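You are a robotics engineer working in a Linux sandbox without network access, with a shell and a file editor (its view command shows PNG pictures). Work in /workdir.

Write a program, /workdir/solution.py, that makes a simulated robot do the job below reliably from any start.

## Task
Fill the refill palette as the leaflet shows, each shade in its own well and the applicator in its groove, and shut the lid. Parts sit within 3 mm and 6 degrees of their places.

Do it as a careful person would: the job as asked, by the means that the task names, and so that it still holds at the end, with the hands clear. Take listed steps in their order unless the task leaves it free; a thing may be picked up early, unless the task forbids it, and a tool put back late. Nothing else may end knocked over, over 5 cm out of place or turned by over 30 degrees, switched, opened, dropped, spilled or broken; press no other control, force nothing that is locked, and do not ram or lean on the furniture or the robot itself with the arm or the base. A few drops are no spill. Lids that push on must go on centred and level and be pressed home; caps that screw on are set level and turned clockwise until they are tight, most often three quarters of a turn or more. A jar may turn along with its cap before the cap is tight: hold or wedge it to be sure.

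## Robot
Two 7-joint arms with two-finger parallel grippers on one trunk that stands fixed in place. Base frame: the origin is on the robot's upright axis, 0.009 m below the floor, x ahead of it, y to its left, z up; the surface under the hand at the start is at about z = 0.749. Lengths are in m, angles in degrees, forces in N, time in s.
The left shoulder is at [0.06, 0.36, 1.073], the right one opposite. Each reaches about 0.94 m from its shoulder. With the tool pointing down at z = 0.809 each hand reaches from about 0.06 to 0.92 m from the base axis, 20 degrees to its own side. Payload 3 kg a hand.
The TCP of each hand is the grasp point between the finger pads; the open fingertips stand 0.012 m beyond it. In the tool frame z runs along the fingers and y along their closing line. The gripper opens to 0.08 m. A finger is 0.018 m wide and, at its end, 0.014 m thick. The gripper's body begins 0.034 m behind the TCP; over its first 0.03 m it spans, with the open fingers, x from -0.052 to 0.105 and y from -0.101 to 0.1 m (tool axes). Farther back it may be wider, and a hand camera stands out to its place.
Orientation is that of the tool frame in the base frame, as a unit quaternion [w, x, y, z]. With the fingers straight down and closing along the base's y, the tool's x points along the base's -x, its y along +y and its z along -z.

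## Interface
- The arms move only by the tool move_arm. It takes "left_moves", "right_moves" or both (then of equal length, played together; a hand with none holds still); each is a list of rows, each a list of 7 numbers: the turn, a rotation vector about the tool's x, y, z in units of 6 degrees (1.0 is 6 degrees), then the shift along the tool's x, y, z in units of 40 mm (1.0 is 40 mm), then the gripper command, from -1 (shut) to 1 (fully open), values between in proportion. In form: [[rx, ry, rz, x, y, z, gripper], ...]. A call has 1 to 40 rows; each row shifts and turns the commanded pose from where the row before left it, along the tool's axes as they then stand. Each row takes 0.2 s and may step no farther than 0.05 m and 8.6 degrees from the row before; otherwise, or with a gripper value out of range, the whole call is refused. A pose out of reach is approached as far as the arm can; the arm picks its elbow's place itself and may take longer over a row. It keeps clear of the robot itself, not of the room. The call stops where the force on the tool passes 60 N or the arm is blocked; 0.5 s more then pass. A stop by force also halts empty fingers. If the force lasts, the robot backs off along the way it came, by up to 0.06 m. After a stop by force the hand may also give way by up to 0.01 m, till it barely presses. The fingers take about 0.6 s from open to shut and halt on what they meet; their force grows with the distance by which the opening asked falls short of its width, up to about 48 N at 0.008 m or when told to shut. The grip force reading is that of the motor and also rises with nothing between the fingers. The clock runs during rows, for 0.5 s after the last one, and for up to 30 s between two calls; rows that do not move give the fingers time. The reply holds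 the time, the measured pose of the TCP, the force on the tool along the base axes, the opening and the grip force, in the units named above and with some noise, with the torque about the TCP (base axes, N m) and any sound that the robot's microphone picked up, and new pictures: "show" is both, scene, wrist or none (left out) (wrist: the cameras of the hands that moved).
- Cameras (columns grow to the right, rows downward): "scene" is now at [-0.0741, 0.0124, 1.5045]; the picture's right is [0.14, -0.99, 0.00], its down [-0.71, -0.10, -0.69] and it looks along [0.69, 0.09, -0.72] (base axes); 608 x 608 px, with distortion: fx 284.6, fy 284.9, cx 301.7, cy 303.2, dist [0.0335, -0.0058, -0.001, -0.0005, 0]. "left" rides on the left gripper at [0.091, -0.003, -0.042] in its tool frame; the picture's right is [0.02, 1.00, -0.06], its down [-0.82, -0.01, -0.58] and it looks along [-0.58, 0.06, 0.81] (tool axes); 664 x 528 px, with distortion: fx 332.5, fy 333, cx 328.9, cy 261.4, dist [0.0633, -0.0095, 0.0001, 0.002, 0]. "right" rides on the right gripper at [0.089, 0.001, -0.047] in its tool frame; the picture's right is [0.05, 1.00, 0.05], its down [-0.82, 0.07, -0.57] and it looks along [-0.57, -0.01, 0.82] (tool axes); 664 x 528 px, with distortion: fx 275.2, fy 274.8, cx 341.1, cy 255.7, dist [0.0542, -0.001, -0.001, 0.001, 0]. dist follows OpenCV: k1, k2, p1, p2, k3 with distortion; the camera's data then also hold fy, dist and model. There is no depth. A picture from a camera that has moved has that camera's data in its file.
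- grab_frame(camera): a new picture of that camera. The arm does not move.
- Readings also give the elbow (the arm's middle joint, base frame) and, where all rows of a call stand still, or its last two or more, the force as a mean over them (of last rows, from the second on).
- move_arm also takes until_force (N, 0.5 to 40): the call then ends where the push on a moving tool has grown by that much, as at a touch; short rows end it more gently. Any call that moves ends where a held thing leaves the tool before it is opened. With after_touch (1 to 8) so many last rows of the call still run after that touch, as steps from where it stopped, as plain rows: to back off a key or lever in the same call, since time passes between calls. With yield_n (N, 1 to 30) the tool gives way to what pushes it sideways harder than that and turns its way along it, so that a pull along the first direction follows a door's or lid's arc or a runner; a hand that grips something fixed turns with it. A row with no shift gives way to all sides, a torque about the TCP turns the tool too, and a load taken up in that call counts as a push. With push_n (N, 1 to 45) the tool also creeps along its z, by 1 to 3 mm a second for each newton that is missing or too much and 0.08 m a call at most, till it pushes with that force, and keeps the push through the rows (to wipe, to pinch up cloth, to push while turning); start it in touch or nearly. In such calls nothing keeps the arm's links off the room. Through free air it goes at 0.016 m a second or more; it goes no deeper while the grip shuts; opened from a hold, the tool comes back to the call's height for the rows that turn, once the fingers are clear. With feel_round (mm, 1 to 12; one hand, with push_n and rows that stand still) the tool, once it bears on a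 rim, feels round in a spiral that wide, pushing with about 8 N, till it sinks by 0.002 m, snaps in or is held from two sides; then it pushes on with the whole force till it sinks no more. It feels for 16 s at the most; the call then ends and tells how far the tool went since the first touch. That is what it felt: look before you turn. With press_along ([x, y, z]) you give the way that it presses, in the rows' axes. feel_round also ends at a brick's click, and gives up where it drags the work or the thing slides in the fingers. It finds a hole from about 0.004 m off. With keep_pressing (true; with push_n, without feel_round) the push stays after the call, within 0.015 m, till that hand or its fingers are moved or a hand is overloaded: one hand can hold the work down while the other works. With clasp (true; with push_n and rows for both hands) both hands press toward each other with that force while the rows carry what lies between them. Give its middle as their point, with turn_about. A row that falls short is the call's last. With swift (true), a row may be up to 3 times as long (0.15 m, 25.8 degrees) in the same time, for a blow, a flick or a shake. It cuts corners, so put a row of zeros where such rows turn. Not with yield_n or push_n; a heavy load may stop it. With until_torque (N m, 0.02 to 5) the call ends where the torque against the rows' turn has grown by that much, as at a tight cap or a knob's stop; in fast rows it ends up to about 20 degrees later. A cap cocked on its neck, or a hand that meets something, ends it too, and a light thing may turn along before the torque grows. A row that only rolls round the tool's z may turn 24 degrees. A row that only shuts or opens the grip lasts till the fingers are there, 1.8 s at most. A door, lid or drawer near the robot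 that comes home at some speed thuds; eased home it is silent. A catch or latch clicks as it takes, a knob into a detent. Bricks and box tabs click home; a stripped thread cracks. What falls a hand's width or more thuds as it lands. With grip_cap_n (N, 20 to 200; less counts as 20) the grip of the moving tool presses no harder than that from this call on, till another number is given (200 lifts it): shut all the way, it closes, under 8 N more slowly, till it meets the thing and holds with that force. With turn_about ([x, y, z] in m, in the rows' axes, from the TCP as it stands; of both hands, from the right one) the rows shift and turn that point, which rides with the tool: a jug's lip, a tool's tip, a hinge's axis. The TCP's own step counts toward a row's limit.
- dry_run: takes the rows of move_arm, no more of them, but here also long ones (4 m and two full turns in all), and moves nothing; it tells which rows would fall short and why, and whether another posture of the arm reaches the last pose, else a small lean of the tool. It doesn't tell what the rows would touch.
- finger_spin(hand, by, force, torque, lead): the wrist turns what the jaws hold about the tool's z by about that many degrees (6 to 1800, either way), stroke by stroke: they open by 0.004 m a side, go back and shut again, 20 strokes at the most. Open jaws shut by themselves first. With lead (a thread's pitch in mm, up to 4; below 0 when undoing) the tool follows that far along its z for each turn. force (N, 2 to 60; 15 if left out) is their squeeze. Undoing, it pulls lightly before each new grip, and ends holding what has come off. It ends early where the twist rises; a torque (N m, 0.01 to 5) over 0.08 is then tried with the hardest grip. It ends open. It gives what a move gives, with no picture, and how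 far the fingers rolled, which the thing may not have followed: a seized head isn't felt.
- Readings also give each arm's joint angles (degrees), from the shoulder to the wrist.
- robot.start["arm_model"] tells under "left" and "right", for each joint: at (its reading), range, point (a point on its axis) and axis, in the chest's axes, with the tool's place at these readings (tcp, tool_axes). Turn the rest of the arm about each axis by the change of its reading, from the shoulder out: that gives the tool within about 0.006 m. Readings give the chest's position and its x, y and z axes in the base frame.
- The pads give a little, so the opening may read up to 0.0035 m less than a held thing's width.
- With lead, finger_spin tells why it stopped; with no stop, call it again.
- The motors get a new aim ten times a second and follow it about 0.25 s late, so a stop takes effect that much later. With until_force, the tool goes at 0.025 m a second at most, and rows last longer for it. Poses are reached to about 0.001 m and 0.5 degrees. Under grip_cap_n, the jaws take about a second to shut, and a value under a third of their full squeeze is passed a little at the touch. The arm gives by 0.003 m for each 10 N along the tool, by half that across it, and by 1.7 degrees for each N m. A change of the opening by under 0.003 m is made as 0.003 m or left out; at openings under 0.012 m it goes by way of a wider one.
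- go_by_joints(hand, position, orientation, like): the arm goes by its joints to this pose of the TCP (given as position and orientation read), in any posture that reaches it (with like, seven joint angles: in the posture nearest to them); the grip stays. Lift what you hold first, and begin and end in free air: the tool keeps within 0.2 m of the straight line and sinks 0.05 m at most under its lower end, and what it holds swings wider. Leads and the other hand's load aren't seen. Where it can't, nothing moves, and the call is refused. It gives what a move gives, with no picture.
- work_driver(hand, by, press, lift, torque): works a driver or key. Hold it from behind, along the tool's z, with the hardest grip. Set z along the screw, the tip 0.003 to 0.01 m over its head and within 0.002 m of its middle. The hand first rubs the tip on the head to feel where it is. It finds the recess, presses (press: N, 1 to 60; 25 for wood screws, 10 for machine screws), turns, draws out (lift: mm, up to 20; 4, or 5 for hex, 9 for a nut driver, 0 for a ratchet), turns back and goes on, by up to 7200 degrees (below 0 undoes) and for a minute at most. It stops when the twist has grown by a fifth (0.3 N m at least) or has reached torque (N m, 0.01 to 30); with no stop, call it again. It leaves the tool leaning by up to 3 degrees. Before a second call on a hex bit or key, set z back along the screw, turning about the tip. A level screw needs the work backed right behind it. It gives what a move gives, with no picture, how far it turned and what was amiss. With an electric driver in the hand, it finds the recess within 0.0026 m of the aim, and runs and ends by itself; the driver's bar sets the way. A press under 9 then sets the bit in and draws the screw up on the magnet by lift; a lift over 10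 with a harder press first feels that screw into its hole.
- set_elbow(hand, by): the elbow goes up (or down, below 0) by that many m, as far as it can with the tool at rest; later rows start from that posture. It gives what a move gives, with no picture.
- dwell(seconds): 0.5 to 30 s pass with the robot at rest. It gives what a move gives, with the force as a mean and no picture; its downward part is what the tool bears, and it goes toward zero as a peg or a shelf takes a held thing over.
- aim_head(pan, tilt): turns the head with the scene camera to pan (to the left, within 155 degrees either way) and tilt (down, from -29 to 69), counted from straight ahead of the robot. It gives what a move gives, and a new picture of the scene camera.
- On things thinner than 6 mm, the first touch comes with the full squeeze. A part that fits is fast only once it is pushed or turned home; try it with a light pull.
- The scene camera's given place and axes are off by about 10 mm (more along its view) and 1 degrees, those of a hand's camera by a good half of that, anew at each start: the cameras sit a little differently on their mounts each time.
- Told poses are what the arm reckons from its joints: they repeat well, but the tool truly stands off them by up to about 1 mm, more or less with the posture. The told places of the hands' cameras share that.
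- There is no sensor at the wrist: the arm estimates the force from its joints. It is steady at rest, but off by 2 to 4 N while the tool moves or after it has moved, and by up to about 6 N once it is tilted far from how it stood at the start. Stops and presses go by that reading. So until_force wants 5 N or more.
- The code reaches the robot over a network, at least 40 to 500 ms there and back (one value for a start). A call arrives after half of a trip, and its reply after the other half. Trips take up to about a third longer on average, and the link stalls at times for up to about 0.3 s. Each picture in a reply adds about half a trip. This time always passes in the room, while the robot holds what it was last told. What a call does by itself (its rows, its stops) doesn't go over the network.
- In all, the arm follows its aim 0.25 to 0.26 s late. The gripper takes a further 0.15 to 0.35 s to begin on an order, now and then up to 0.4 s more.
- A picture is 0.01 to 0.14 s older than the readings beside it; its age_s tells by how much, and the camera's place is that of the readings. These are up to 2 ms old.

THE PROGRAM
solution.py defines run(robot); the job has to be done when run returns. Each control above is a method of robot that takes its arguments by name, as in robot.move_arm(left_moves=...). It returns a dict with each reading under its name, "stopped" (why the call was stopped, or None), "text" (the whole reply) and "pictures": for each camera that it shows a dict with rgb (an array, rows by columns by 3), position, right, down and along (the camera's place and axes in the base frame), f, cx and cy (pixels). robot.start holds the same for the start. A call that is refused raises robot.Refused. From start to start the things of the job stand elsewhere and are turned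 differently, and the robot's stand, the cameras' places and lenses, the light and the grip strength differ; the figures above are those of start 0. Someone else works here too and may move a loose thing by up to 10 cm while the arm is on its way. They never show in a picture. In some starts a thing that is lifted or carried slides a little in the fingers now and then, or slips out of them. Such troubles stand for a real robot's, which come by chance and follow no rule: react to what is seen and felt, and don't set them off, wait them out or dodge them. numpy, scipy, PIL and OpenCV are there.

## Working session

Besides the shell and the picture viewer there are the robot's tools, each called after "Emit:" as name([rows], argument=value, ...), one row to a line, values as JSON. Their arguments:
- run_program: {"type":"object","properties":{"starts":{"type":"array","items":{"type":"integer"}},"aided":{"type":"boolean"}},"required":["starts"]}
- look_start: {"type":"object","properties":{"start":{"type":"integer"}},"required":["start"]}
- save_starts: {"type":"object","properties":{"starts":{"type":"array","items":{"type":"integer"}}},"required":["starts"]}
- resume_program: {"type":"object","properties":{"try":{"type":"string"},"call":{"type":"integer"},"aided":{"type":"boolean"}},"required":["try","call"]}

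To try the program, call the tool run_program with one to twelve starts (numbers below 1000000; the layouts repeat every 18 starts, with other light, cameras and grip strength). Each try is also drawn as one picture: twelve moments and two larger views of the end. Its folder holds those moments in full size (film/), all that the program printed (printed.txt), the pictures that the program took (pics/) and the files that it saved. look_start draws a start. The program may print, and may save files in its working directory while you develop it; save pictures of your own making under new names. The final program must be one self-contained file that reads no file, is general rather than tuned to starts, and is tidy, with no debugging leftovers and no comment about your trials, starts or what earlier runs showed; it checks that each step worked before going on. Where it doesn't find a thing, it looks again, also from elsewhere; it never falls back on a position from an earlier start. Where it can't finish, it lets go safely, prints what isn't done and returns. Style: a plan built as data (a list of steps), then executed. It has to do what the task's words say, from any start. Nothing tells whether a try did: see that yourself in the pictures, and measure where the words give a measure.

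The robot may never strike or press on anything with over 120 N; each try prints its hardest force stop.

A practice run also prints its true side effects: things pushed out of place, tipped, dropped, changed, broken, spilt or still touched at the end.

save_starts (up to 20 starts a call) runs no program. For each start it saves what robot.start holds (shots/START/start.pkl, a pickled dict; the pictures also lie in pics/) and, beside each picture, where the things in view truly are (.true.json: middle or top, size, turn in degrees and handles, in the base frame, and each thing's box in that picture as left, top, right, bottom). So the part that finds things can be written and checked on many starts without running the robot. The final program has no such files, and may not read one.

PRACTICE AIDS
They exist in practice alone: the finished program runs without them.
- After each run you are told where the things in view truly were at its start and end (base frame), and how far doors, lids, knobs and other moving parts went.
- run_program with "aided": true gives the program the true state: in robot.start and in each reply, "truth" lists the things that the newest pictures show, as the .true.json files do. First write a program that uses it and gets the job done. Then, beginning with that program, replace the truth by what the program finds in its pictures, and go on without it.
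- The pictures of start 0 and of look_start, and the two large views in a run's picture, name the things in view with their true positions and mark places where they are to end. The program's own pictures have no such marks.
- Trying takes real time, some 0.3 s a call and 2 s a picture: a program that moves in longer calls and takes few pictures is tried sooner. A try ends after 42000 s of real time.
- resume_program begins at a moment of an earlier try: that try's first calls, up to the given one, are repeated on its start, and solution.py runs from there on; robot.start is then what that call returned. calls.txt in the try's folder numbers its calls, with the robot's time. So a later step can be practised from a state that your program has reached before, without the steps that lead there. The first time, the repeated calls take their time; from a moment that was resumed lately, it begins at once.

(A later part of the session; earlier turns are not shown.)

Emit:
run_program(starts=[0,1,2,3,4,5,6,7,8], aided=true)

```text
start 0: the program crashed; ended at 9 s after 5 calls; force stops 0; side effects: none; picture: runs/008_start0/film.png
truly, at the start (base frame, m): refill palette middle [0.674, 0.0, 0.755], turned 6.0 degrees; eyeshadow refill middle [0.588, -0.184, 0.762], turned 170.0 degrees; eyeshadow refill middle [0.561, 0.355, 0.755], turned 33.0 degrees; eyeshadow refill middle [0.516, -0.183, 0.755], turned -45.0 degrees; eyeshadow refill middle [0.71, 0.136, 0.762], turned 112.0 degrees; eyeshadow refill middle [0.739, -0.205, 0.762], turned 10.0 degrees; eyeshadow refill middle [0.621, 0.27, 0.762], turned -91.0 degrees; eyeshadow refill middle [0.68, 0.22, 0.762], turned 112.0 degrees; eyeshadow refill middle [0.651, -0.256, 0.762], turned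 102.0 degrees; bronzer refill middle [0.801, 0.277, 0.755], turned 18.0 degrees; blush refill middle [0.666, -0.188, 0.762], turned -101.0 degrees; highlighter refill middle [0.586, 0.177, 0.762], turned -53.0 degrees; applicator middle [0.741, -0.291, 0.761], turned 72.0 degrees; shade board middle [0.646, -0.233, 0.752], turned -101.0 degrees; shade board middle [0.653, 0.214, 0.752], turned -109.0 degrees; refill palette lid middle [0.659, 0.132, 0.8], turned to 140.0 degrees (shut 0.0, open 140.0)
truly, at the end (base frame, m): refill palette middle [0.674, 0.0, 0.755], turned 6.0 degrees; eyeshadow refill middle [0.588, -0.184, 0.762], turned 170.0 degrees; eyeshadow refill middle [0.561, 0.355, 0.755], turned 33.0 degrees; eyeshadow refill middle [0.516, -0.183, 0.755], turned -45.0 degrees; eyeshadow refill middle [0.71, 0.136, 0.762], turned 112.0 degrees; eyeshadow refill middle [0.739, -0.205, 0.762], turned 10.0 degrees; eyeshadow refill middle [0.621, 0.27, 0.762], turned -91.0 degrees; eyeshadow refill middle [0.68, 0.22, 0.762], turned 112.0 degrees; eyeshadow refill middle [0.651, -0.256, 0.762], turned 102.0 degrees; bronzer refill middle [0.801, 0.277, 0.755], turned 18.0 degrees; blush refill middle [0.666, -0.188, 0.762], turned -101.0 degrees; highlighter refill middle [0.586, 0.177, 0.762], turned -53.0 degrees; applicator middle [0.741, -0.291, 0.761], turned 72.0 degrees; refill palette lid middle [0.659, 0.132, 0.8], turned to 140.0 degrees (shut 0.0, open 140.0); shade board middle [0.653, 0.214, 0.752], turned -109.0 degrees
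truly, parts that move: refill palette lid turns from 0 (shut) to 140 (open) degrees: 140 at the start, 140 to 140 on the way, 140 at the end
Traceback (most recent call last):
  File "solution.py", line 636, in run
    a.move([np.array([0.57,0.15*a.side,1.09,0,0,0])]); a.look()
                                                       ~~~~~~^^
  File "solution.py", line 361, in look
    self.read(self.robot.grab_frame(camera=self.name))
    ~~~~~~~~~^^^^^^^^^^^^^^^^^^^^^^^^^^^^^^^^^^^^^^^^^
  File "solution.py", line 266, in read
    w, x, y, z = reply[self.name + "_orientation"]
                 ~~~~~^^^^^^^^^^^^^^^^^^^^^^^^^^^^
KeyError: 'left_orientation'

start 1: the program crashed; ended at 10 s after 5 calls; force stops 0; side effects: none; picture: runs/008_start1/film.png
truly, at the start (base frame, m): refill palette middle [0.629, 0.086, 0.747], turned -86.0 degrees; eyeshadow refill middle [0.711, 0.332, 0.754], turned -42.0 degrees; eyeshadow refill middle [0.656, -0.144, 0.754], turned 77.0 degrees; eyeshadow refill middle [0.726, -0.14, 0.754], turned 114.0 degrees; eyeshadow refill middle [0.587, 0.295, 0.754], turned -21.0 degrees; eyeshadow refill middle [0.641, 0.355, 0.754], turned -77.0 degrees; eyeshadow refill middle [0.541, -0.161, 0.754], turned -180.0 degrees; eyeshadow refill middle [0.6, 0.385, 0.754], turned 163.0 degrees; eyeshadow refill middle [0.585, -0.199, 0.747], turned 137.0 degrees; bronzer refill middle [0.789, 0.259, 0.754], turned -71.0 degrees; blush refill middle [0.623, 0.27, 0.754], turned -98.0 degrees; highlighter refill middle [0.671, -0.054, 0.754], turned 1.0 degrees; applicator middle [0.708, -0.193, 0.753], turned 26.0 degrees; shade board middle [0.684, 0.308, 0.744], turned -111.0 degrees; refill palette lid middle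 [0.762, 0.094, 0.792], turned to 140.0 degrees (shut 0.0, open 140.0); shade board middle [0.626, -0.117, 0.744], turned -96.0 degrees
truly, at the end (base frame, m): refill palette middle [0.629, 0.086, 0.747], turned -86.0 degrees; eyeshadow refill middle [0.711, 0.332, 0.754], turned -42.0 degrees; eyeshadow refill middle [0.656, -0.144, 0.754], turned 77.0 degrees; eyeshadow refill middle [0.726, -0.14, 0.754], turned 114.0 degrees; eyeshadow refill middle [0.587, 0.295, 0.754], turned -21.0 degrees; eyeshadow refill middle [0.641, 0.355, 0.754], turned -77.0 degrees; eyeshadow refill middle [0.541, -0.161, 0.754], turned -180.0 degrees; eyeshadow refill middle [0.6, 0.385, 0.754], turned 163.0 degrees; eyeshadow refill middle [0.585, -0.199, 0.747], turned 137.0 degrees; bronzer refill middle [0.789, 0.259, 0.754], turned -71.0 degrees; blush refill middle [0.623, 0.27, 0.754], turned -98.0 degrees; highlighter refill middle [0.671, -0.054, 0.754], turned 1.0 degrees; applicator middle [0.708, -0.193, 0.753], turned 26.0 degrees; refill palette lid middle [0.762, 0.094, 0.792], turned to 140.0 degrees (shut 0.0, open 140.0); shade board middle [0.684, 0.308, 0.744], turned -111.0 degrees; shade board middle [0.626, -0.117, 0.744], turned -96.0 degrees
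truly, parts that move: refill palette lid turns from 0 (shut) to 140 (open) degrees: 140 at the start, 140 to 140 on the way, 140 at the end
Traceback (most recent call last):
  File "solution.py", line 636, in run
    a.move([np.array([0.57,0.15*a.side,1.09,0,0,0])]); a.look()
                                                       ~~~~~~^^
  File "solution.py", line 361, in look
    self.read(self.robot.grab_frame(camera=self.name))
    ~~~~~~~~~^^^^^^^^^^^^^^^^^^^^^^^^^^^^^^^^^^^^^^^^^
  File "solution.py", line 266, in read
    w, x, y, z = reply[self.name + "_orientation"]
                 ~~~~~^^^^^^^^^^^^^^^^^^^^^^^^^^^^
KeyError: 'left_orientation'

start 2: the program crashed; ended at 6 s after 5 calls; force stops 0; side effects: none; picture: runs/008_start2/film.png
truly, at the start (base frame, m): refill palette middle [0.603, -0.145, 0.75], turned -99.0 degrees; eyeshadow refill middle [0.759, -0.009, 0.756], turned -73.0 degrees; eyeshadow refill middle [0.577, 0.131, 0.756], turned 97.0 degrees; eyeshadow refill middle [0.488, -0.304, 0.753], turned -11.0 degrees; eyeshadow refill middle [0.56, -0.323, 0.756], turned 66.0 degrees; eyeshadow refill middle [0.561, -0.374, 0.756], turned 122.0 degrees; eyeshadow refill middle [0.704, 0.111, 0.756], turned -123.0 degrees; eyeshadow refill middle [0.658, -0.013, 0.75], turned -56.0 degrees; eyeshadow refill middle [0.685, -0.303, 0.756], turned 55.0 degrees; bronzer refill middle [0.61, -0.318, 0.756], turned 35.0 degrees; blush refill middle [0.755, 0.077, 0.756], turned 14.0 degrees; highlighter refill middle [0.648, 0.073, 0.756], turned -171.0 degrees; applicator middle [0.734, -0.427, 0.754], turned 3.0 degrees; shade board middle [0.676, 0.072, 0.747], turned -112.0 degrees; shade board middle [0.597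, -0.366, 0.747], turned -83.0 degrees; refill palette lid middle [0.728, -0.165, 0.792], turned to 140.0 degrees (shut 0.0, open 140.0)
truly, at the end (base frame, m): refill palette middle [0.603, -0.145, 0.75], turned -99.0 degrees; eyeshadow refill middle [0.759, -0.009, 0.756], turned -73.0 degrees; eyeshadow refill middle [0.577, 0.131, 0.756], turned 97.0 degrees; eyeshadow refill middle [0.488, -0.304, 0.753], turned -11.0 degrees; eyeshadow refill middle [0.56, -0.323, 0.756], turned 66.0 degrees; eyeshadow refill middle [0.561, -0.374, 0.756], turned 122.0 degrees; eyeshadow refill middle [0.704, 0.111, 0.756], turned -123.0 degrees; eyeshadow refill middle [0.658, -0.013, 0.75], turned -56.0 degrees; eyeshadow refill middle [0.685, -0.303, 0.756], turned 55.0 degrees; bronzer refill middle [0.61, -0.318, 0.756], turned 35.0 degrees; blush refill middle [0.755, 0.077, 0.756], turned 14.0 degrees; highlighter refill middle [0.648, 0.073, 0.756], turned -171.0 degrees; applicator middle [0.734, -0.427, 0.754], turned 3.0 degrees; shade board middle [0.676, 0.072, 0.747], turned -112.0 degrees; shade board middle [0.597, -0.366, 0.747], turned -83.0 degrees
truly, parts that move: refill palette lid turns from 0 (shut) to 140 (open) degrees: 140 at the start, 140 to 140 on the way, 140 at the end
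Traceback (most recent call last):
  File "solution.py", line 636, in run
    a.move([np.array([0.57,0.15*a.side,1.09,0,0,0])]); a.look()
                                                       ~~~~~~^^
  File "solution.py", line 361, in look
    self.read(self.robot.grab_frame(camera=self.name))
    ~~~~~~~~~^^^^^^^^^^^^^^^^^^^^^^^^^^^^^^^^^^^^^^^^^
  File "solution.py", line 266, in read
    w, x, y, z = reply[self.name + "_orientation"]
                 ~~~~~^^^^^^^^^^^^^^^^^^^^^^^^^^^^
KeyError: 'left_orientation'

start 3: the program crashed; ended at 8 s after 5 calls; force stops 0; side effects: none; picture: runs/008_start3/film.png
truly, at the start (base frame, m): refill palette middle [0.679, 0.056, 0.754], turned -101.0 degrees; eyeshadow refill middle [0.531, -0.13, 0.754], turned 161.0 degrees; eyeshadow refill middle [0.601, -0.247, 0.761], turned 166.0 degrees; eyeshadow refill middle [0.772, 0.227, 0.761], turned 50.0 degrees; eyeshadow refill middle [0.848, 0.254, 0.761], turned 104.0 degrees; eyeshadow refill middle [0.683, 0.199, 0.754], turned 117.0 degrees; eyeshadow refill middle [0.786, -0.124, 0.754], turned 138.0 degrees; eyeshadow refill middle [0.57, -0.056, 0.754], turned -80.0 degrees; eyeshadow refill middle [0.662, 0.347, 0.761], turned -35.0 degrees; highlighter refill middle [0.707, -0.109, 0.754], turned -9.0 degrees; blush refill middle [0.739, 0.267, 0.761], turned 87.0 degrees; bronzer refill middle [0.604, 0.202, 0.754], turned -89.0 degrees; applicator middle [0.726, -0.215, 0.76], turned -117.0 degrees; shade board middle [0.674, -0.198, 0.752], turned -96.0 degrees; shade board middle [0.752, 0.277, 0.752], turned -107.0 degrees
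truly, at the end (base frame, m): refill palette middle [0.679, 0.056, 0.754], turned -101.0 degrees; eyeshadow refill middle [0.531, -0.13, 0.754], turned 161.0 degrees; eyeshadow refill middle [0.601, -0.247, 0.761], turned 166.0 degrees; eyeshadow refill middle [0.772, 0.227, 0.761], turned 50.0 degrees; eyeshadow refill middle [0.848, 0.254, 0.761], turned 104.0 degrees; eyeshadow refill middle [0.683, 0.199, 0.754], turned 117.0 degrees; eyeshadow refill middle [0.786, -0.124, 0.754], turned 138.0 degrees; eyeshadow refill middle [0.57, -0.056, 0.754], turned -80.0 degrees; eyeshadow refill middle [0.662, 0.347, 0.761], turned -35.0 degrees; highlighter refill middle [0.707, -0.109, 0.754], turned -9.0 degrees; blush refill middle [0.739, 0.267, 0.761], turned 87.0 degrees; bronzer refill middle [0.604, 0.202, 0.754], turned -89.0 degrees; applicator middle [0.726, -0.215, 0.76], turned -117.0 degrees; refill palette lid middle [0.801, 0.033, 0.796], turned to 140.0 degrees (shut 0.0, open 140.0); shade board middle [0.752, 0.277, 0.752], turned -107.0 degrees
truly, parts that move: refill palette lid turns from 0 (shut) to 140 (open) degrees: 140 at the start, 140 to 140 on the way, 140 at the end
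Traceback (most recent call last):
  File "solution.py", line 636, in run
    a.move([np.array([0.57,0.15*a.side,1.09,0,0,0])]); a.look()
                                                       ~~~~~~^^
  File "solution.py", line 361, in look
    self.read(self.robot.grab_frame(camera=self.name))
    ~~~~~~~~~^^^^^^^^^^^^^^^^^^^^^^^^^^^^^^^^^^^^^^^^^
  File "solution.py", line 266, in read
    w, x, y, z = reply[self.name + "_orientation"]
                 ~~~~~^^^^^^^^^^^^^^^^^^^^^^^^^^^^
KeyError: 'left_orientation'

start 4: the program crashed; ended at 10 s after 5 calls; force stops 0; side effects: none; picture: runs/008_start4/film.png
truly, at the start (base frame, m): refill palette middle [0.625, 0.044, 0.75], turned -74.0 degrees; eyeshadow refill middle [0.61, 0.316, 0.753], turned -93.0 degrees; eyeshadow refill middle [0.546, 0.324, 0.75], turned 15.0 degrees; eyeshadow refill middle [0.587, -0.191, 0.756], turned -42.0 degrees; eyeshadow refill middle [0.581, -0.118, 0.756], turned 167.0 degrees; eyeshadow refill middle [0.717, 0.204, 0.756], turned 52.0 degrees; eyeshadow refill middle [0.533, 0.148, 0.756], turned 107.0 degrees; eyeshadow refill middle [0.772, -0.181, 0.756], turned 145.0 degrees; eyeshadow refill middle [0.744, -0.216, 0.756], turned -102.0 degrees; bronzer refill middle [0.523, 0.232, 0.756], turned 91.0 degrees; blush refill middle [0.664, 0.208, 0.756], turned 13.0 degrees; highlighter refill middle [0.785, -0.109, 0.756], turned -84.0 degrees; applicator middle [0.625, -0.188, 0.756], turned -155.0 degrees; shade board middle [0.631, 0.239, 0.747], turned -74.0 degrees; refill palette lid middle [0.748, 0.079, 0.793], turned to 140.0 degrees (shut 0.0, open 140.0); shade board middle [0.698, -0.156, 0.747], turned -80.0 degrees
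truly, at the end (base frame, m): refill palette middle [0.625, 0.044, 0.75], turned -74.0 degrees; eyeshadow refill middle [0.61, 0.316, 0.753], turned -93.0 degrees; eyeshadow refill middle [0.546, 0.324, 0.75], turned 15.0 degrees; eyeshadow refill middle [0.587, -0.191, 0.756], turned -42.0 degrees; eyeshadow refill middle [0.581, -0.118, 0.756], turned 167.0 degrees; eyeshadow refill middle [0.717, 0.204, 0.756], turned 52.0 degrees; eyeshadow refill middle [0.533, 0.148, 0.756], turned 107.0 degrees; eyeshadow refill middle [0.772, -0.181, 0.756], turned 145.0 degrees; eyeshadow refill middle [0.744, -0.216, 0.756], turned -102.0 degrees; bronzer refill middle [0.523, 0.232, 0.756], turned 91.0 degrees; blush refill middle [0.664, 0.208, 0.756], turned 13.0 degrees; highlighter refill middle [0.785, -0.109, 0.756], turned -84.0 degrees; applicator middle [0.625, -0.188, 0.756], turned -155.0 degrees; refill palette lid middle [0.748, 0.079, 0.793], turned to 140.0 degrees (shut 0.0, open 140.0); shade board middle [0.631, 0.239, 0.747], turned -74.0 degrees
truly, parts that move: refill palette lid turns from 0 (shut) to 140 (open) degrees: 140 at the start, 140 to 140 on the way, 140 at the end
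Traceback (most recent call last):
  File "solution.py", line 636, in run
    a.move([np.array([0.57,0.15*a.side,1.09,0,0,0])]); a.look()
                                                       ~~~~~~^^
  File "solution.py", line 361, in look
    self.read(self.robot.grab_frame(camera=self.name))
    ~~~~~~~~~^^^^^^^^^^^^^^^^^^^^^^^^^^^^^^^^^^^^^^^^^
  File "solution.py", line 266, in read
    w, x, y, z = reply[self.name + "_orientation"]
                 ~~~~~^^^^^^^^^^^^^^^^^^^^^^^^^^^^
KeyError: 'left_orientation'

start 5: the program crashed; ended at 10 s after 5 calls; force stops 0; side effects: none; picture: runs/008_start5/film.png
truly, at the start (base frame, m): refill palette middle [0.699, 0.092, 0.749], turned -90.0 degrees; eyeshadow refill middle [0.624, -0.13, 0.754], turned -179.0 degrees; eyeshadow refill middle [0.714, 0.344, 0.754], turned -95.0 degrees; eyeshadow refill middle [0.687, -0.034, 0.752], turned 116.0 degrees; eyeshadow refill middle [0.799, 0.286, 0.754], turned 58.0 degrees; eyeshadow refill middle [0.804, -0.075, 0.754], turned 84.0 degrees; eyeshadow refill middle [0.638, 0.407, 0.754], turned 164.0 degrees; eyeshadow refill middle [0.767, 0.227, 0.749], turned 139.0 degrees; eyeshadow refill middle [0.834, -0.182, 0.754], turned -109.0 degrees; bronzer refill middle [0.697, 0.383, 0.754], turned 80.0 degrees; blush refill middle [0.634, 0.23, 0.749], turned -68.0 degrees; highlighter refill middle [0.656, -0.065, 0.754], turned -104.0 degrees; applicator middle [0.784, -0.171, 0.754], turned -42.0 degrees; shade board middle [0.723, 0.331, 0.745], turned -103.0 degrees; shade board middle [0.737, -0.115, 0.745], turned -94.0 degrees; refill palette lid middle [0.835, 0.091, 0.795], turned to 140.0 degrees (shut 0.0, open 140.0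)
truly, at the end (base frame, m): refill palette middle [0.699, 0.092, 0.749], turned -90.0 degrees; eyeshadow refill middle [0.624, -0.13, 0.754], turned -179.0 degrees; eyeshadow refill middle [0.714, 0.344, 0.754], turned -95.0 degrees; eyeshadow refill middle [0.687, -0.034, 0.752], turned 116.0 degrees; eyeshadow refill middle [0.799, 0.286, 0.754], turned 58.0 degrees; eyeshadow refill middle [0.804, -0.075, 0.754], turned 84.0 degrees; eyeshadow refill middle [0.638, 0.407, 0.754], turned 164.0 degrees; eyeshadow refill middle [0.767, 0.227, 0.749], turned 139.0 degrees; eyeshadow refill middle [0.834, -0.182, 0.754], turned -109.0 degrees; bronzer refill middle [0.697, 0.383, 0.754], turned 80.0 degrees; blush refill middle [0.634, 0.23, 0.749], turned -68.0 degrees; highlighter refill middle [0.656, -0.065, 0.754], turned -104.0 degrees; applicator middle [0.784, -0.171, 0.754], turned -42.0 degrees; refill palette lid middle [0.835, 0.091, 0.795], turned to 140.0 degrees (shut 0.0, open 140.0); shade board middle [0.723, 0.331, 0.745], turned -103.0 degrees
truly, parts that move: refill palette lid turns from 0 (shut) to 140 (open) degrees: 140 at the start, 140 to 140 on the way, 140 at the end
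Traceback (most recent call last):
  File "solution.py", line 636, in run
    a.move([np.array([0.57,0.15*a.side,1.09,0,0,0])]); a.look()
                                                       ~~~~~~^^
  File "solution.py", line 361, in look
    self.read(self.robot.grab_frame(camera=self.name))
    ~~~~~~~~~^^^^^^^^^^^^^^^^^^^^^^^^^^^^^^^^^^^^^^^^^
  File "solution.py", line 266, in read
    w, x, y, z = reply[self.name + "_orientation"]
                 ~~~~~^^^^^^^^^^^^^^^^^^^^^^^^^^^^
KeyError: 'left_orientation'

start 6: the program crashed; ended at 7 s after 5 calls; force stops 0; side effects: none; picture: runs/008_start6/film.png
truly, at the start (base frame, m): refill palette middle [0.646, 0.025, 0.741], turned -92.0 degrees; eyeshadow refill middle [0.601, 0.274, 0.746], turned -102.0 degrees; eyeshadow refill middle [0.728, 0.206, 0.746], turned -42.0 degrees; eyeshadow refill middle [0.604, -0.195, 0.746], turned 95.0 degrees; eyeshadow refill middle [0.679, -0.194, 0.746], turned 152.0 degrees; eyeshadow refill middle [0.634, -0.129, 0.746], turned -177.0 degrees; eyeshadow refill middle [0.633, -0.233, 0.746], turned 134.0 degrees; eyeshadow refill middle [0.777, 0.222, 0.746], turned 10.0 degrees; eyeshadow refill middle [0.701, 0.328, 0.741], turned 94.0 degrees; bronzer refill middle [0.68, 0.185, 0.746], turned -60.0 degrees; blush refill middle [0.716, -0.129, 0.746], turned 132.0 degrees; highlighter refill middle [0.763, 0.281, 0.746], turned -117.0 degrees; applicator middle [0.744, -0.282, 0.746], turned 149.0 degrees; shade board middle [0.692, 0.234, 0.738], turned -88.0 degrees; shade board middle [0.695, -0.197, 0.738], turned -103.0 degrees; refill palette lid middle [0.77, 0.021, 0.782], turned to 140.0 degrees (shut 0.0, open 140.0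)
truly, at the end (base frame, m): refill palette middle [0.646, 0.025, 0.741], turned -92.0 degrees; eyeshadow refill middle [0.601, 0.274, 0.746], turned -102.0 degrees; eyeshadow refill middle [0.728, 0.206, 0.746], turned -42.0 degrees; eyeshadow refill middle [0.604, -0.195, 0.746], turned 95.0 degrees; eyeshadow refill middle [0.679, -0.194, 0.746], turned 152.0 degrees; eyeshadow refill middle [0.634, -0.129, 0.746], turned -177.0 degrees; eyeshadow refill middle [0.633, -0.233, 0.746], turned 134.0 degrees; eyeshadow refill middle [0.777, 0.222, 0.746], turned 10.0 degrees; eyeshadow refill middle [0.701, 0.328, 0.741], turned 94.0 degrees; bronzer refill middle [0.68, 0.185, 0.746], turned -60.0 degrees; blush refill middle [0.716, -0.129, 0.746], turned 132.0 degrees; highlighter refill middle [0.763, 0.281, 0.746], turned -117.0 degrees; applicator middle [0.744, -0.282, 0.746], turned 149.0 degrees; shade board middle [0.692, 0.234, 0.738], turned -88.0 degrees; refill palette lid middle [0.77, 0.021, 0.782], turned to 140.0 degrees (shut 0.0, open 140.0)
truly, parts that move: refill palette lid turns from 0 (shut) to 140 (open) degrees: 140 at the start, 140 to 140 on the way, 140 at the end
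Traceback (most recent call last):
  File "solution.py", line 636, in run
    a.move([np.array([0.57,0.15*a.side,1.09,0,0,0])]); a.look()
                                                       ~~~~~~^^
  File "solution.py", line 361, in look
    self.read(self.robot.grab_frame(camera=self.name))
    ~~~~~~~~~^^^^^^^^^^^^^^^^^^^^^^^^^^^^^^^^^^^^^^^^^
  File "solution.py", line 266, in read
    w, x, y, z = reply[self.name + "_orientation"]
                 ~~~~~^^^^^^^^^^^^^^^^^^^^^^^^^^^^
KeyError: 'left_orientation'

start 7: the program crashed; ended at 8 s after 5 calls; force stops 0; side effects: none; picture: runs/008_start7/film.png
truly, at the start (base frame, m): refill palette middle [0.621, 0.04, 0.745], turned -75.0 degrees; eyeshadow refill middle [0.777, -0.243, 0.745], turned 166.0 degrees; eyeshadow refill middle [0.637, 0.205, 0.751], turned 27.0 degrees; eyeshadow refill middle [0.592, -0.158, 0.751], turned -52.0 degrees; eyeshadow refill middle [0.532, -0.177, 0.745], turned 74.0 degrees; eyeshadow refill middle [0.519, 0.213, 0.751], turned -92.0 degrees; eyeshadow refill middle [0.782, 0.294, 0.745], turned 92.0 degrees; eyeshadow refill middle [0.655, -0.089, 0.751], turned 139.0 degrees; eyeshadow refill middle [0.519, 0.273, 0.751], turned -104.0 degrees; highlighter refill middle [0.727, -0.131, 0.751], turned -163.0 degrees; blush refill middle [0.547, 0.198, 0.751], turned 166.0 degrees; bronzer refill middle [0.685, 0.3, 0.751], turned 89.0 degrees; applicator middle [0.758, -0.161, 0.75], turned -30.0 degrees; shade board middle [0.621, 0.237, 0.742], turned -91.0 degrees; refill palette lid middle [0.744, 0.072, 0.788], turned to 140.0 degrees (shut 0.0, open 140.0); shade board middle [0.694, -0.142, 0.742], turned -77.0 degrees
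truly, at the end (base frame, m): refill palette middle [0.621, 0.04, 0.745], turned -75.0 degrees; eyeshadow refill middle [0.777, -0.243, 0.745], turned 166.0 degrees; eyeshadow refill middle [0.637, 0.205, 0.751], turned 27.0 degrees; eyeshadow refill middle [0.592, -0.158, 0.751], turned -52.0 degrees; eyeshadow refill middle [0.532, -0.177, 0.745], turned 74.0 degrees; eyeshadow refill middle [0.519, 0.213, 0.751], turned -92.0 degrees; eyeshadow refill middle [0.782, 0.294, 0.745], turned 92.0 degrees; eyeshadow refill middle [0.655, -0.089, 0.751], turned 139.0 degrees; eyeshadow refill middle [0.519, 0.273, 0.751], turned -104.0 degrees; highlighter refill middle [0.727, -0.131, 0.751], turned -163.0 degrees; blush refill middle [0.547, 0.198, 0.751], turned 166.0 degrees; bronzer refill middle [0.685, 0.3, 0.751], turned 89.0 degrees; applicator middle [0.758, -0.161, 0.75], turned -30.0 degrees; refill palette lid middle [0.744, 0.072, 0.788], turned to 140.0 degrees (shut 0.0, open 140.0); shade board middle [0.621, 0.237, 0.742], turned -91.0 degrees
truly, parts that move: refill palette lid turns from 0 (shut) to 140 (open) degrees: 140 at the start, 140 to 140 on the way, 140 at the end
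Traceback (most recent call last):
  File "solution.py", line 636, in run
    a.move([np.array([0.57,0.15*a.side,1.09,0,0,0])]); a.look()
                                                       ~~~~~~^^
  File "solution.py", line 361, in look
    self.read(self.robot.grab_frame(camera=self.name))
    ~~~~~~~~~^^^^^^^^^^^^^^^^^^^^^^^^^^^^^^^^^^^^^^^^^
  File "solution.py", line 266, in read
    w, x, y, z = reply[self.name + "_orientation"]
                 ~~~~~^^^^^^^^^^^^^^^^^^^^^^^^^^^^
KeyError: 'left_orientation'

start 8: the program crashed; ended at 9 s after 5 calls; force stops 0; side effects: none; picture: runs/008_start8/film.png
truly, at the start (base frame, m): refill palette middle [0.657, -0.069, 0.756], turned 71.0 degrees; eyeshadow refill middle [0.768, 0.193, 0.761], turned 144.0 degrees; eyeshadow refill middle [0.649, 0.251, 0.756], turned 133.0 degrees; eyeshadow refill middle [0.639, -0.212, 0.761], turned -16.0 degrees; eyeshadow refill middle [0.705, 0.107, 0.761], turned -5.0 degrees; eyeshadow refill middle [0.552, -0.245, 0.761], turned -29.0 degrees; eyeshadow refill middle [0.763, -0.258, 0.761], turned 160.0 degrees; eyeshadow refill middle [0.778, -0.317, 0.756], turned 0.0 degrees; eyeshadow refill middle [0.684, 0.155, 0.761], turned -48.0 degrees; bronzer refill middle [0.612, 0.163, 0.761], turned -114.0 degrees; blush refill middle [0.818, 0.149, 0.761], turned -149.0 degrees; highlighter refill middle [0.717, -0.238, 0.761], turned -137.0 degrees; applicator middle [0.676, -0.344, 0.761], turned 65.0 degrees; refill palette lid middle [0.529, -0.025, 0.802], turned to 140.0 degrees (shut 0.0, open 140.0); shade board middle [0.639, -0.267, 0.752], turned -106.0 degrees; shade board middle [0.724, 0.147, 0.752], turned -87.0 degrees
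truly, at the end (base frame, m): refill palette middle [0.657, -0.069, 0.756], turned 71.0 degrees; eyeshadow refill middle [0.768, 0.193, 0.761], turned 144.0 degrees; eyeshadow refill middle [0.649, 0.251, 0.756], turned 133.0 degrees; eyeshadow refill middle [0.639, -0.212, 0.761], turned -16.0 degrees; eyeshadow refill middle [0.705, 0.107, 0.761], turned -5.0 degrees; eyeshadow refill middle [0.552, -0.245, 0.761], turned -29.0 degrees; eyeshadow refill middle [0.763, -0.258, 0.761], turned 160.0 degrees; eyeshadow refill middle [0.778, -0.317, 0.756], turned 0.0 degrees; eyeshadow refill middle [0.684, 0.155, 0.761], turned -48.0 degrees; bronzer refill middle [0.612, 0.163, 0.761], turned -114.0 degrees; blush refill middle [0.818, 0.149, 0.761], turned -149.0 degrees; highlighter refill middle [0.717, -0.238, 0.761], turned -137.0 degrees; applicator middle [0.676, -0.344, 0.761], turned 65.0 degrees; refill palette lid middle [0.529, -0.025, 0.802], turned to 140.0 degrees (shut 0.0, open 140.0); shade board middle [0.724, 0.147, 0.752], turned -87.0 degrees; shade board middle [0.639, -0.267, 0.752], turned -106.0 degrees
truly, parts that move: refill palette lid turns from 0 (shut) to 140 (open) degrees: 140 at the start, 140 to 140 on the way, 140 at the end
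Traceback (most recent call last):
  File "solution.py", line 636, in run
    a.move([np.array([0.57,0.15*a.side,1.09,0,0,0])]); a.look()
                                                       ~~~~~~^^
  File "solution.py", line 361, in look
    self.read(self.robot.grab_frame(camera=self.name))
    ~~~~~~~~~^^^^^^^^^^^^^^^^^^^^^^^^^^^^^^^^^^^^^^^^^
  File "solution.py", line 266, in read
    w, x, y, z = reply[self.name + "_orientation"]
                 ~~~~~^^^^^^^^^^^^^^^^^^^^^^^^^^^^
KeyError: 'left_orientation'
```

```bash
cd /workdir && ls src dev runs && cat src/a_geometry.py
```

```text
dev:
a.png
b.png
base.py
e1.py
e2.py
e3.py
e4.py
e5.py
hooks.py
mont.py
survey.py
survey2.py
sv.png
sv0.png
sv1.png
sv2.png
t1.py
t2.py
t3.py
t4.py
vis0.py

runs:
002_start1
004_start0
005_start1
006_start0
007_start0
008_start0
008_start1
008_start2
008_start3
008_start4
008_start5
008_start6
008_start7
008_start8

src:
a_geometry.py
b_arm.py
"""Fill the refill palette as its leaflet shows and shut the lid.

The hand cameras find the palette, are calibrated on it, read the leaflet and find the
parts. From that a plan is built as a list of steps. Every step checks its outcome; after
a failed step the robot looks again and plans the rest anew.

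Lengths are in metres and angles in degrees. A pose is (x, y, z, lean about x, lean about
y, yaw). A hand's frame sits at the TCP with z up the hand, y along the closing line and
x away from the camera. Sizes of things are nominal; their common scale is measured.
"""
from dataclasses import dataclass, field
from itertools import product

import cv2
import numpy as np
from scipy.optimize import least_squares, linear_sum_assignment
from scipy.spatial.transform import Rotation

MM = 0.001


@dataclass(frozen=True)
class Shape:
    """A kind of part: half its size, and its seats in the palette as (u, v, yaw)."""
    half: tuple
    seats: tuple
    turns: tuple = (0, 180)


# The palette's frame sits in the middle of its top; u runs to the groove, v to the hinge.
ROUND = Shape((13 * MM, 13 * MM, 6 * MM),
              tuple((u * MM, v * MM, 0) for v in (42, 0) for u in (-72, -30, 12, 54)),
              tuple(range(0, 360, 15)))
OBLONG = Shape((19 * MM, 13 * MM, 6 * MM), tuple((u * MM, -42 * MM, 0) for u in (-65, -9, 47)))
STICK = Shape((50 * MM, 5.25 * MM, 5.25 * MM), ((84 * MM, 0, 90),))
BASE_HALF = np.array([100, 68, 6]) * MM
WELL_DEPTH = 6 * MM
HINGE = 70 * MM
LID_LENGTH = 138 * MM
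LID_HEIGHT = 13 * MM
TAB_LENGTH = 10 * MM
TAB_HALF_WIDTH = 22 * MM
LEAFLET_HALF = np.array([210, 162]) * MM

FINGERTIP = 12 * MM
FINGER_HALF_WIDTH = 9 * MM
FINGER_THICKNESS = 14 * MM
FULL_OPENING = 80 * MM


class Setback(Exception):
    """A step did not come out as planned."""


# ---------------------------------------------------------------- geometry

def unit(vectors):
    return vectors / np.maximum(np.linalg.norm(vectors, axis=-1, keepdims=True), 1e-12)


def wrapped(angles, period=360):
    return (angles + period / 2) % period - period / 2


def frames(poses):
    """The 4 x 4 frames of one or many poses."""
    poses = np.asarray(poses, float)
    flat = poses.reshape(-1, 6)
    lean = Rotation.from_rotvec(flat[:, 3:] * [1, 1, 0], degrees=True)
    yaw = Rotation.from_rotvec(flat[:, 3:] * [0, 0, 1], degrees=True)
    result = np.tile(np.eye(4), (len(flat), 1, 1))
    result[:, :3, :3] = lean.as_matrix() @ yaw.as_matrix()
    result[:, :3, 3] = flat[:, :3]
    return result.reshape(*poses.shape[:-1], 4, 4)


def frame(x=0.0, y=0.0, z=0.0, lean_x=0.0, lean_y=0.0, yaw=0.0):
    return frames([x, y, z, lean_x, lean_y, yaw])


def poses_of(matrices):
    """The poses of one or many 4 x 4 frames."""
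    up = matrices[..., :3, 2]
    poses = np.zeros((*up.shape[:-1], 6))
    poses[..., :3] = matrices[..., :3, 3]
    tilt = np.degrees(np.arccos(np.clip(up[..., 2:], -1, 1)))
    poses[..., 3:5] = unit(np.stack([1e-9 - up[..., 1], up[..., 0]], -1)) * tilt
    rest = np.swapaxes(frames(poses)[..., :3, :3], -1, -2) @ matrices[..., :3, :3]
    poses[..., 5] = np.degrees(np.arctan2(rest[..., 1, 0], rest[..., 0, 0]))
    return poses


def carried(matrices, points):
    """Points given in one or many frames, in the frames' parent."""
    turned = np.asarray(points) @ np.swapaxes(matrices[..., :3, :3], -1, -2)
    return turned + matrices[..., None, :3, 3]


def within(matrix, points):
    """Points given in a frame's parent, in the frame."""
    return (points - matrix[:3, 3]) @ matrix[:3, :3]


def raised(poses, by):
    result = np.array(poses, float)
    result[..., 2] += by
    return result


def tilt_of(poses):
    return np.linalg.norm(poses[..., 3:5], axis=-1)


def stepped(waypoints, shift, turn):
    """Poses along the waypoints, the first left out, at most so far apart."""
    result = []
    for start, end in zip(waypoints, waypoints[1:]):
        change = np.asarray(end) - start
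        need = max(np.linalg.norm(change[:3]) / shift, (tilt_of(change) + abs(change[5])) / turn)
        count = max(1, int(np.ceil(need)))
        result += [start + change * (i + 1) / count for i in range(count)]
    return np.array(result)


def box_surface(low, high, spacing):
    """Points on the faces of a box."""
    axes = [np.linspace(a, b, int(np.ceil((b - a) / spacing)) + 1) for a, b in zip(low, high)]
    grid = np.stack(np.meshgrid(*axes), -1).reshape(-1, 3)
    return grid[(np.isclose(grid, low) | np.isclose(grid, high)).any(1)]


@dataclass
class Solid:
    """A box, or a cylinder about its z."""
    matrix: np.ndarray
    half: np.ndarray
    cylinder: bool = False

    def distance(self, points):
        local = np.abs(within(self.matrix, points))
        if self.cylinder:
            local[..., 0], local[..., 1] = np.hypot(local[..., 0], local[..., 1]), 0
        beyond = local - self.half
        return np.linalg.norm(np.maximum(beyond, 0), axis=-1) + np.minimum(beyond.max(-1), 0)


# ---------------------------------------------------------------- what is on the table

@dataclass(eq=False)
class Part:
    """A refill or the applicator. Its pose is None while it is not known."""
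    name: str
    shape: Shape
    seat: tuple
    pose: np.ndarray = None
    colour: np.ndarray = None
    seated: bool = False
    face_down: bool = False
    setbacks: int = 0
    failed_grips: list = field(default_factory=list)


@dataclass
class Scene:
    """The palette (pose of its top, scale, lid angle), the leaflet and the parts."""
    palette: np.ndarray
    scale: float
    lid: float = None
    leaflet: np.ndarray = None
    leaflet_scale: float = 1.0
    parts: list = field(default_factory=list)
    free_spots: list = field(default_factory=list)

    @property
    def table(self):
        return self.palette[2] - 2 * BASE_HALF[2] * self.scale

    def half(self, part):
        return np.array(part.shape.half) * self.scale

    def seat_frame(self, part):
        u, v, yaw = part.seat
        height = part.shape.half[2] - WELL_DEPTH
        return frames(self.palette) @ frame(*np.array([u, v, height]) * self.scale, yaw=yaw)

    def lid_frame(self, angle):
        """On the hinge, with the lid along -y and its outer face toward +z."""
        return frames(self.palette) @ frame(y=HINGE * self.scale, lean_x=-angle)

    def base_solid(self):
        half = BASE_HALF * self.scale
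        return Solid(frames(self.palette) @ frame(z=-half[2]), half)

    def lid_solids(self, angle):
        if angle is None:
            return [solid for any_angle in range(0, 150, 10) for solid in self.lid_solids(any_angle)]
        solids = []
        for width, length in (BASE_HALF[0], LID_LENGTH), (TAB_HALF_WIDTH, LID_LENGTH + TAB_LENGTH):
            half = np.array([width, length / 2, LID_HEIGHT / 2]) * self.scale
            solids.append(Solid(self.lid_frame(angle) @ frame(0, -half[1], half[2]), half))
        return solids

    def leaflet_solids(self):
        """The leaflet's face with the stand behind it."""
        if self.leaflet is None:
            return []
        half = np.append(LEAFLET_HALF * self.leaflet_scale, 80 * MM)
        return [Solid(self.leaflet @ frame(z=-half[2]), half)]

    def part_solid(self, part):
        matrix = self.seat_frame(part) if part.seated else frames(part.pose)
        return Solid(matrix, self.half(part), part.shape is ROUND)

    def part_solids(self, but=None):
        return [self.part_solid(part) for part in self.parts
                if part is not but and part.pose is not None]

    def obstacles(self, but=None):
        return self.lid_solids(self.lid) + self.leaflet_solids() + self.part_solids(but)


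def gap_to(solids, points, limit=30 * MM):
    """For each set of points, its least distance to the solids, up to the limit."""
    gaps = np.full(points.shape[:-1], limit)
    for solid in solids:
        extent = np.abs(solid.matrix[:3, :3]) @ solid.half + limit
        near = np.abs(points[..., 2] - solid.matrix[2, 3]) < extent[2]
        near[near] = (np.abs(points[near] - solid.matrix[:3, 3]) < extent).all(-1)
        gaps[near] = np.minimum(gaps[near], solid.distance(points[near]))
    return gaps.min(-1)
```

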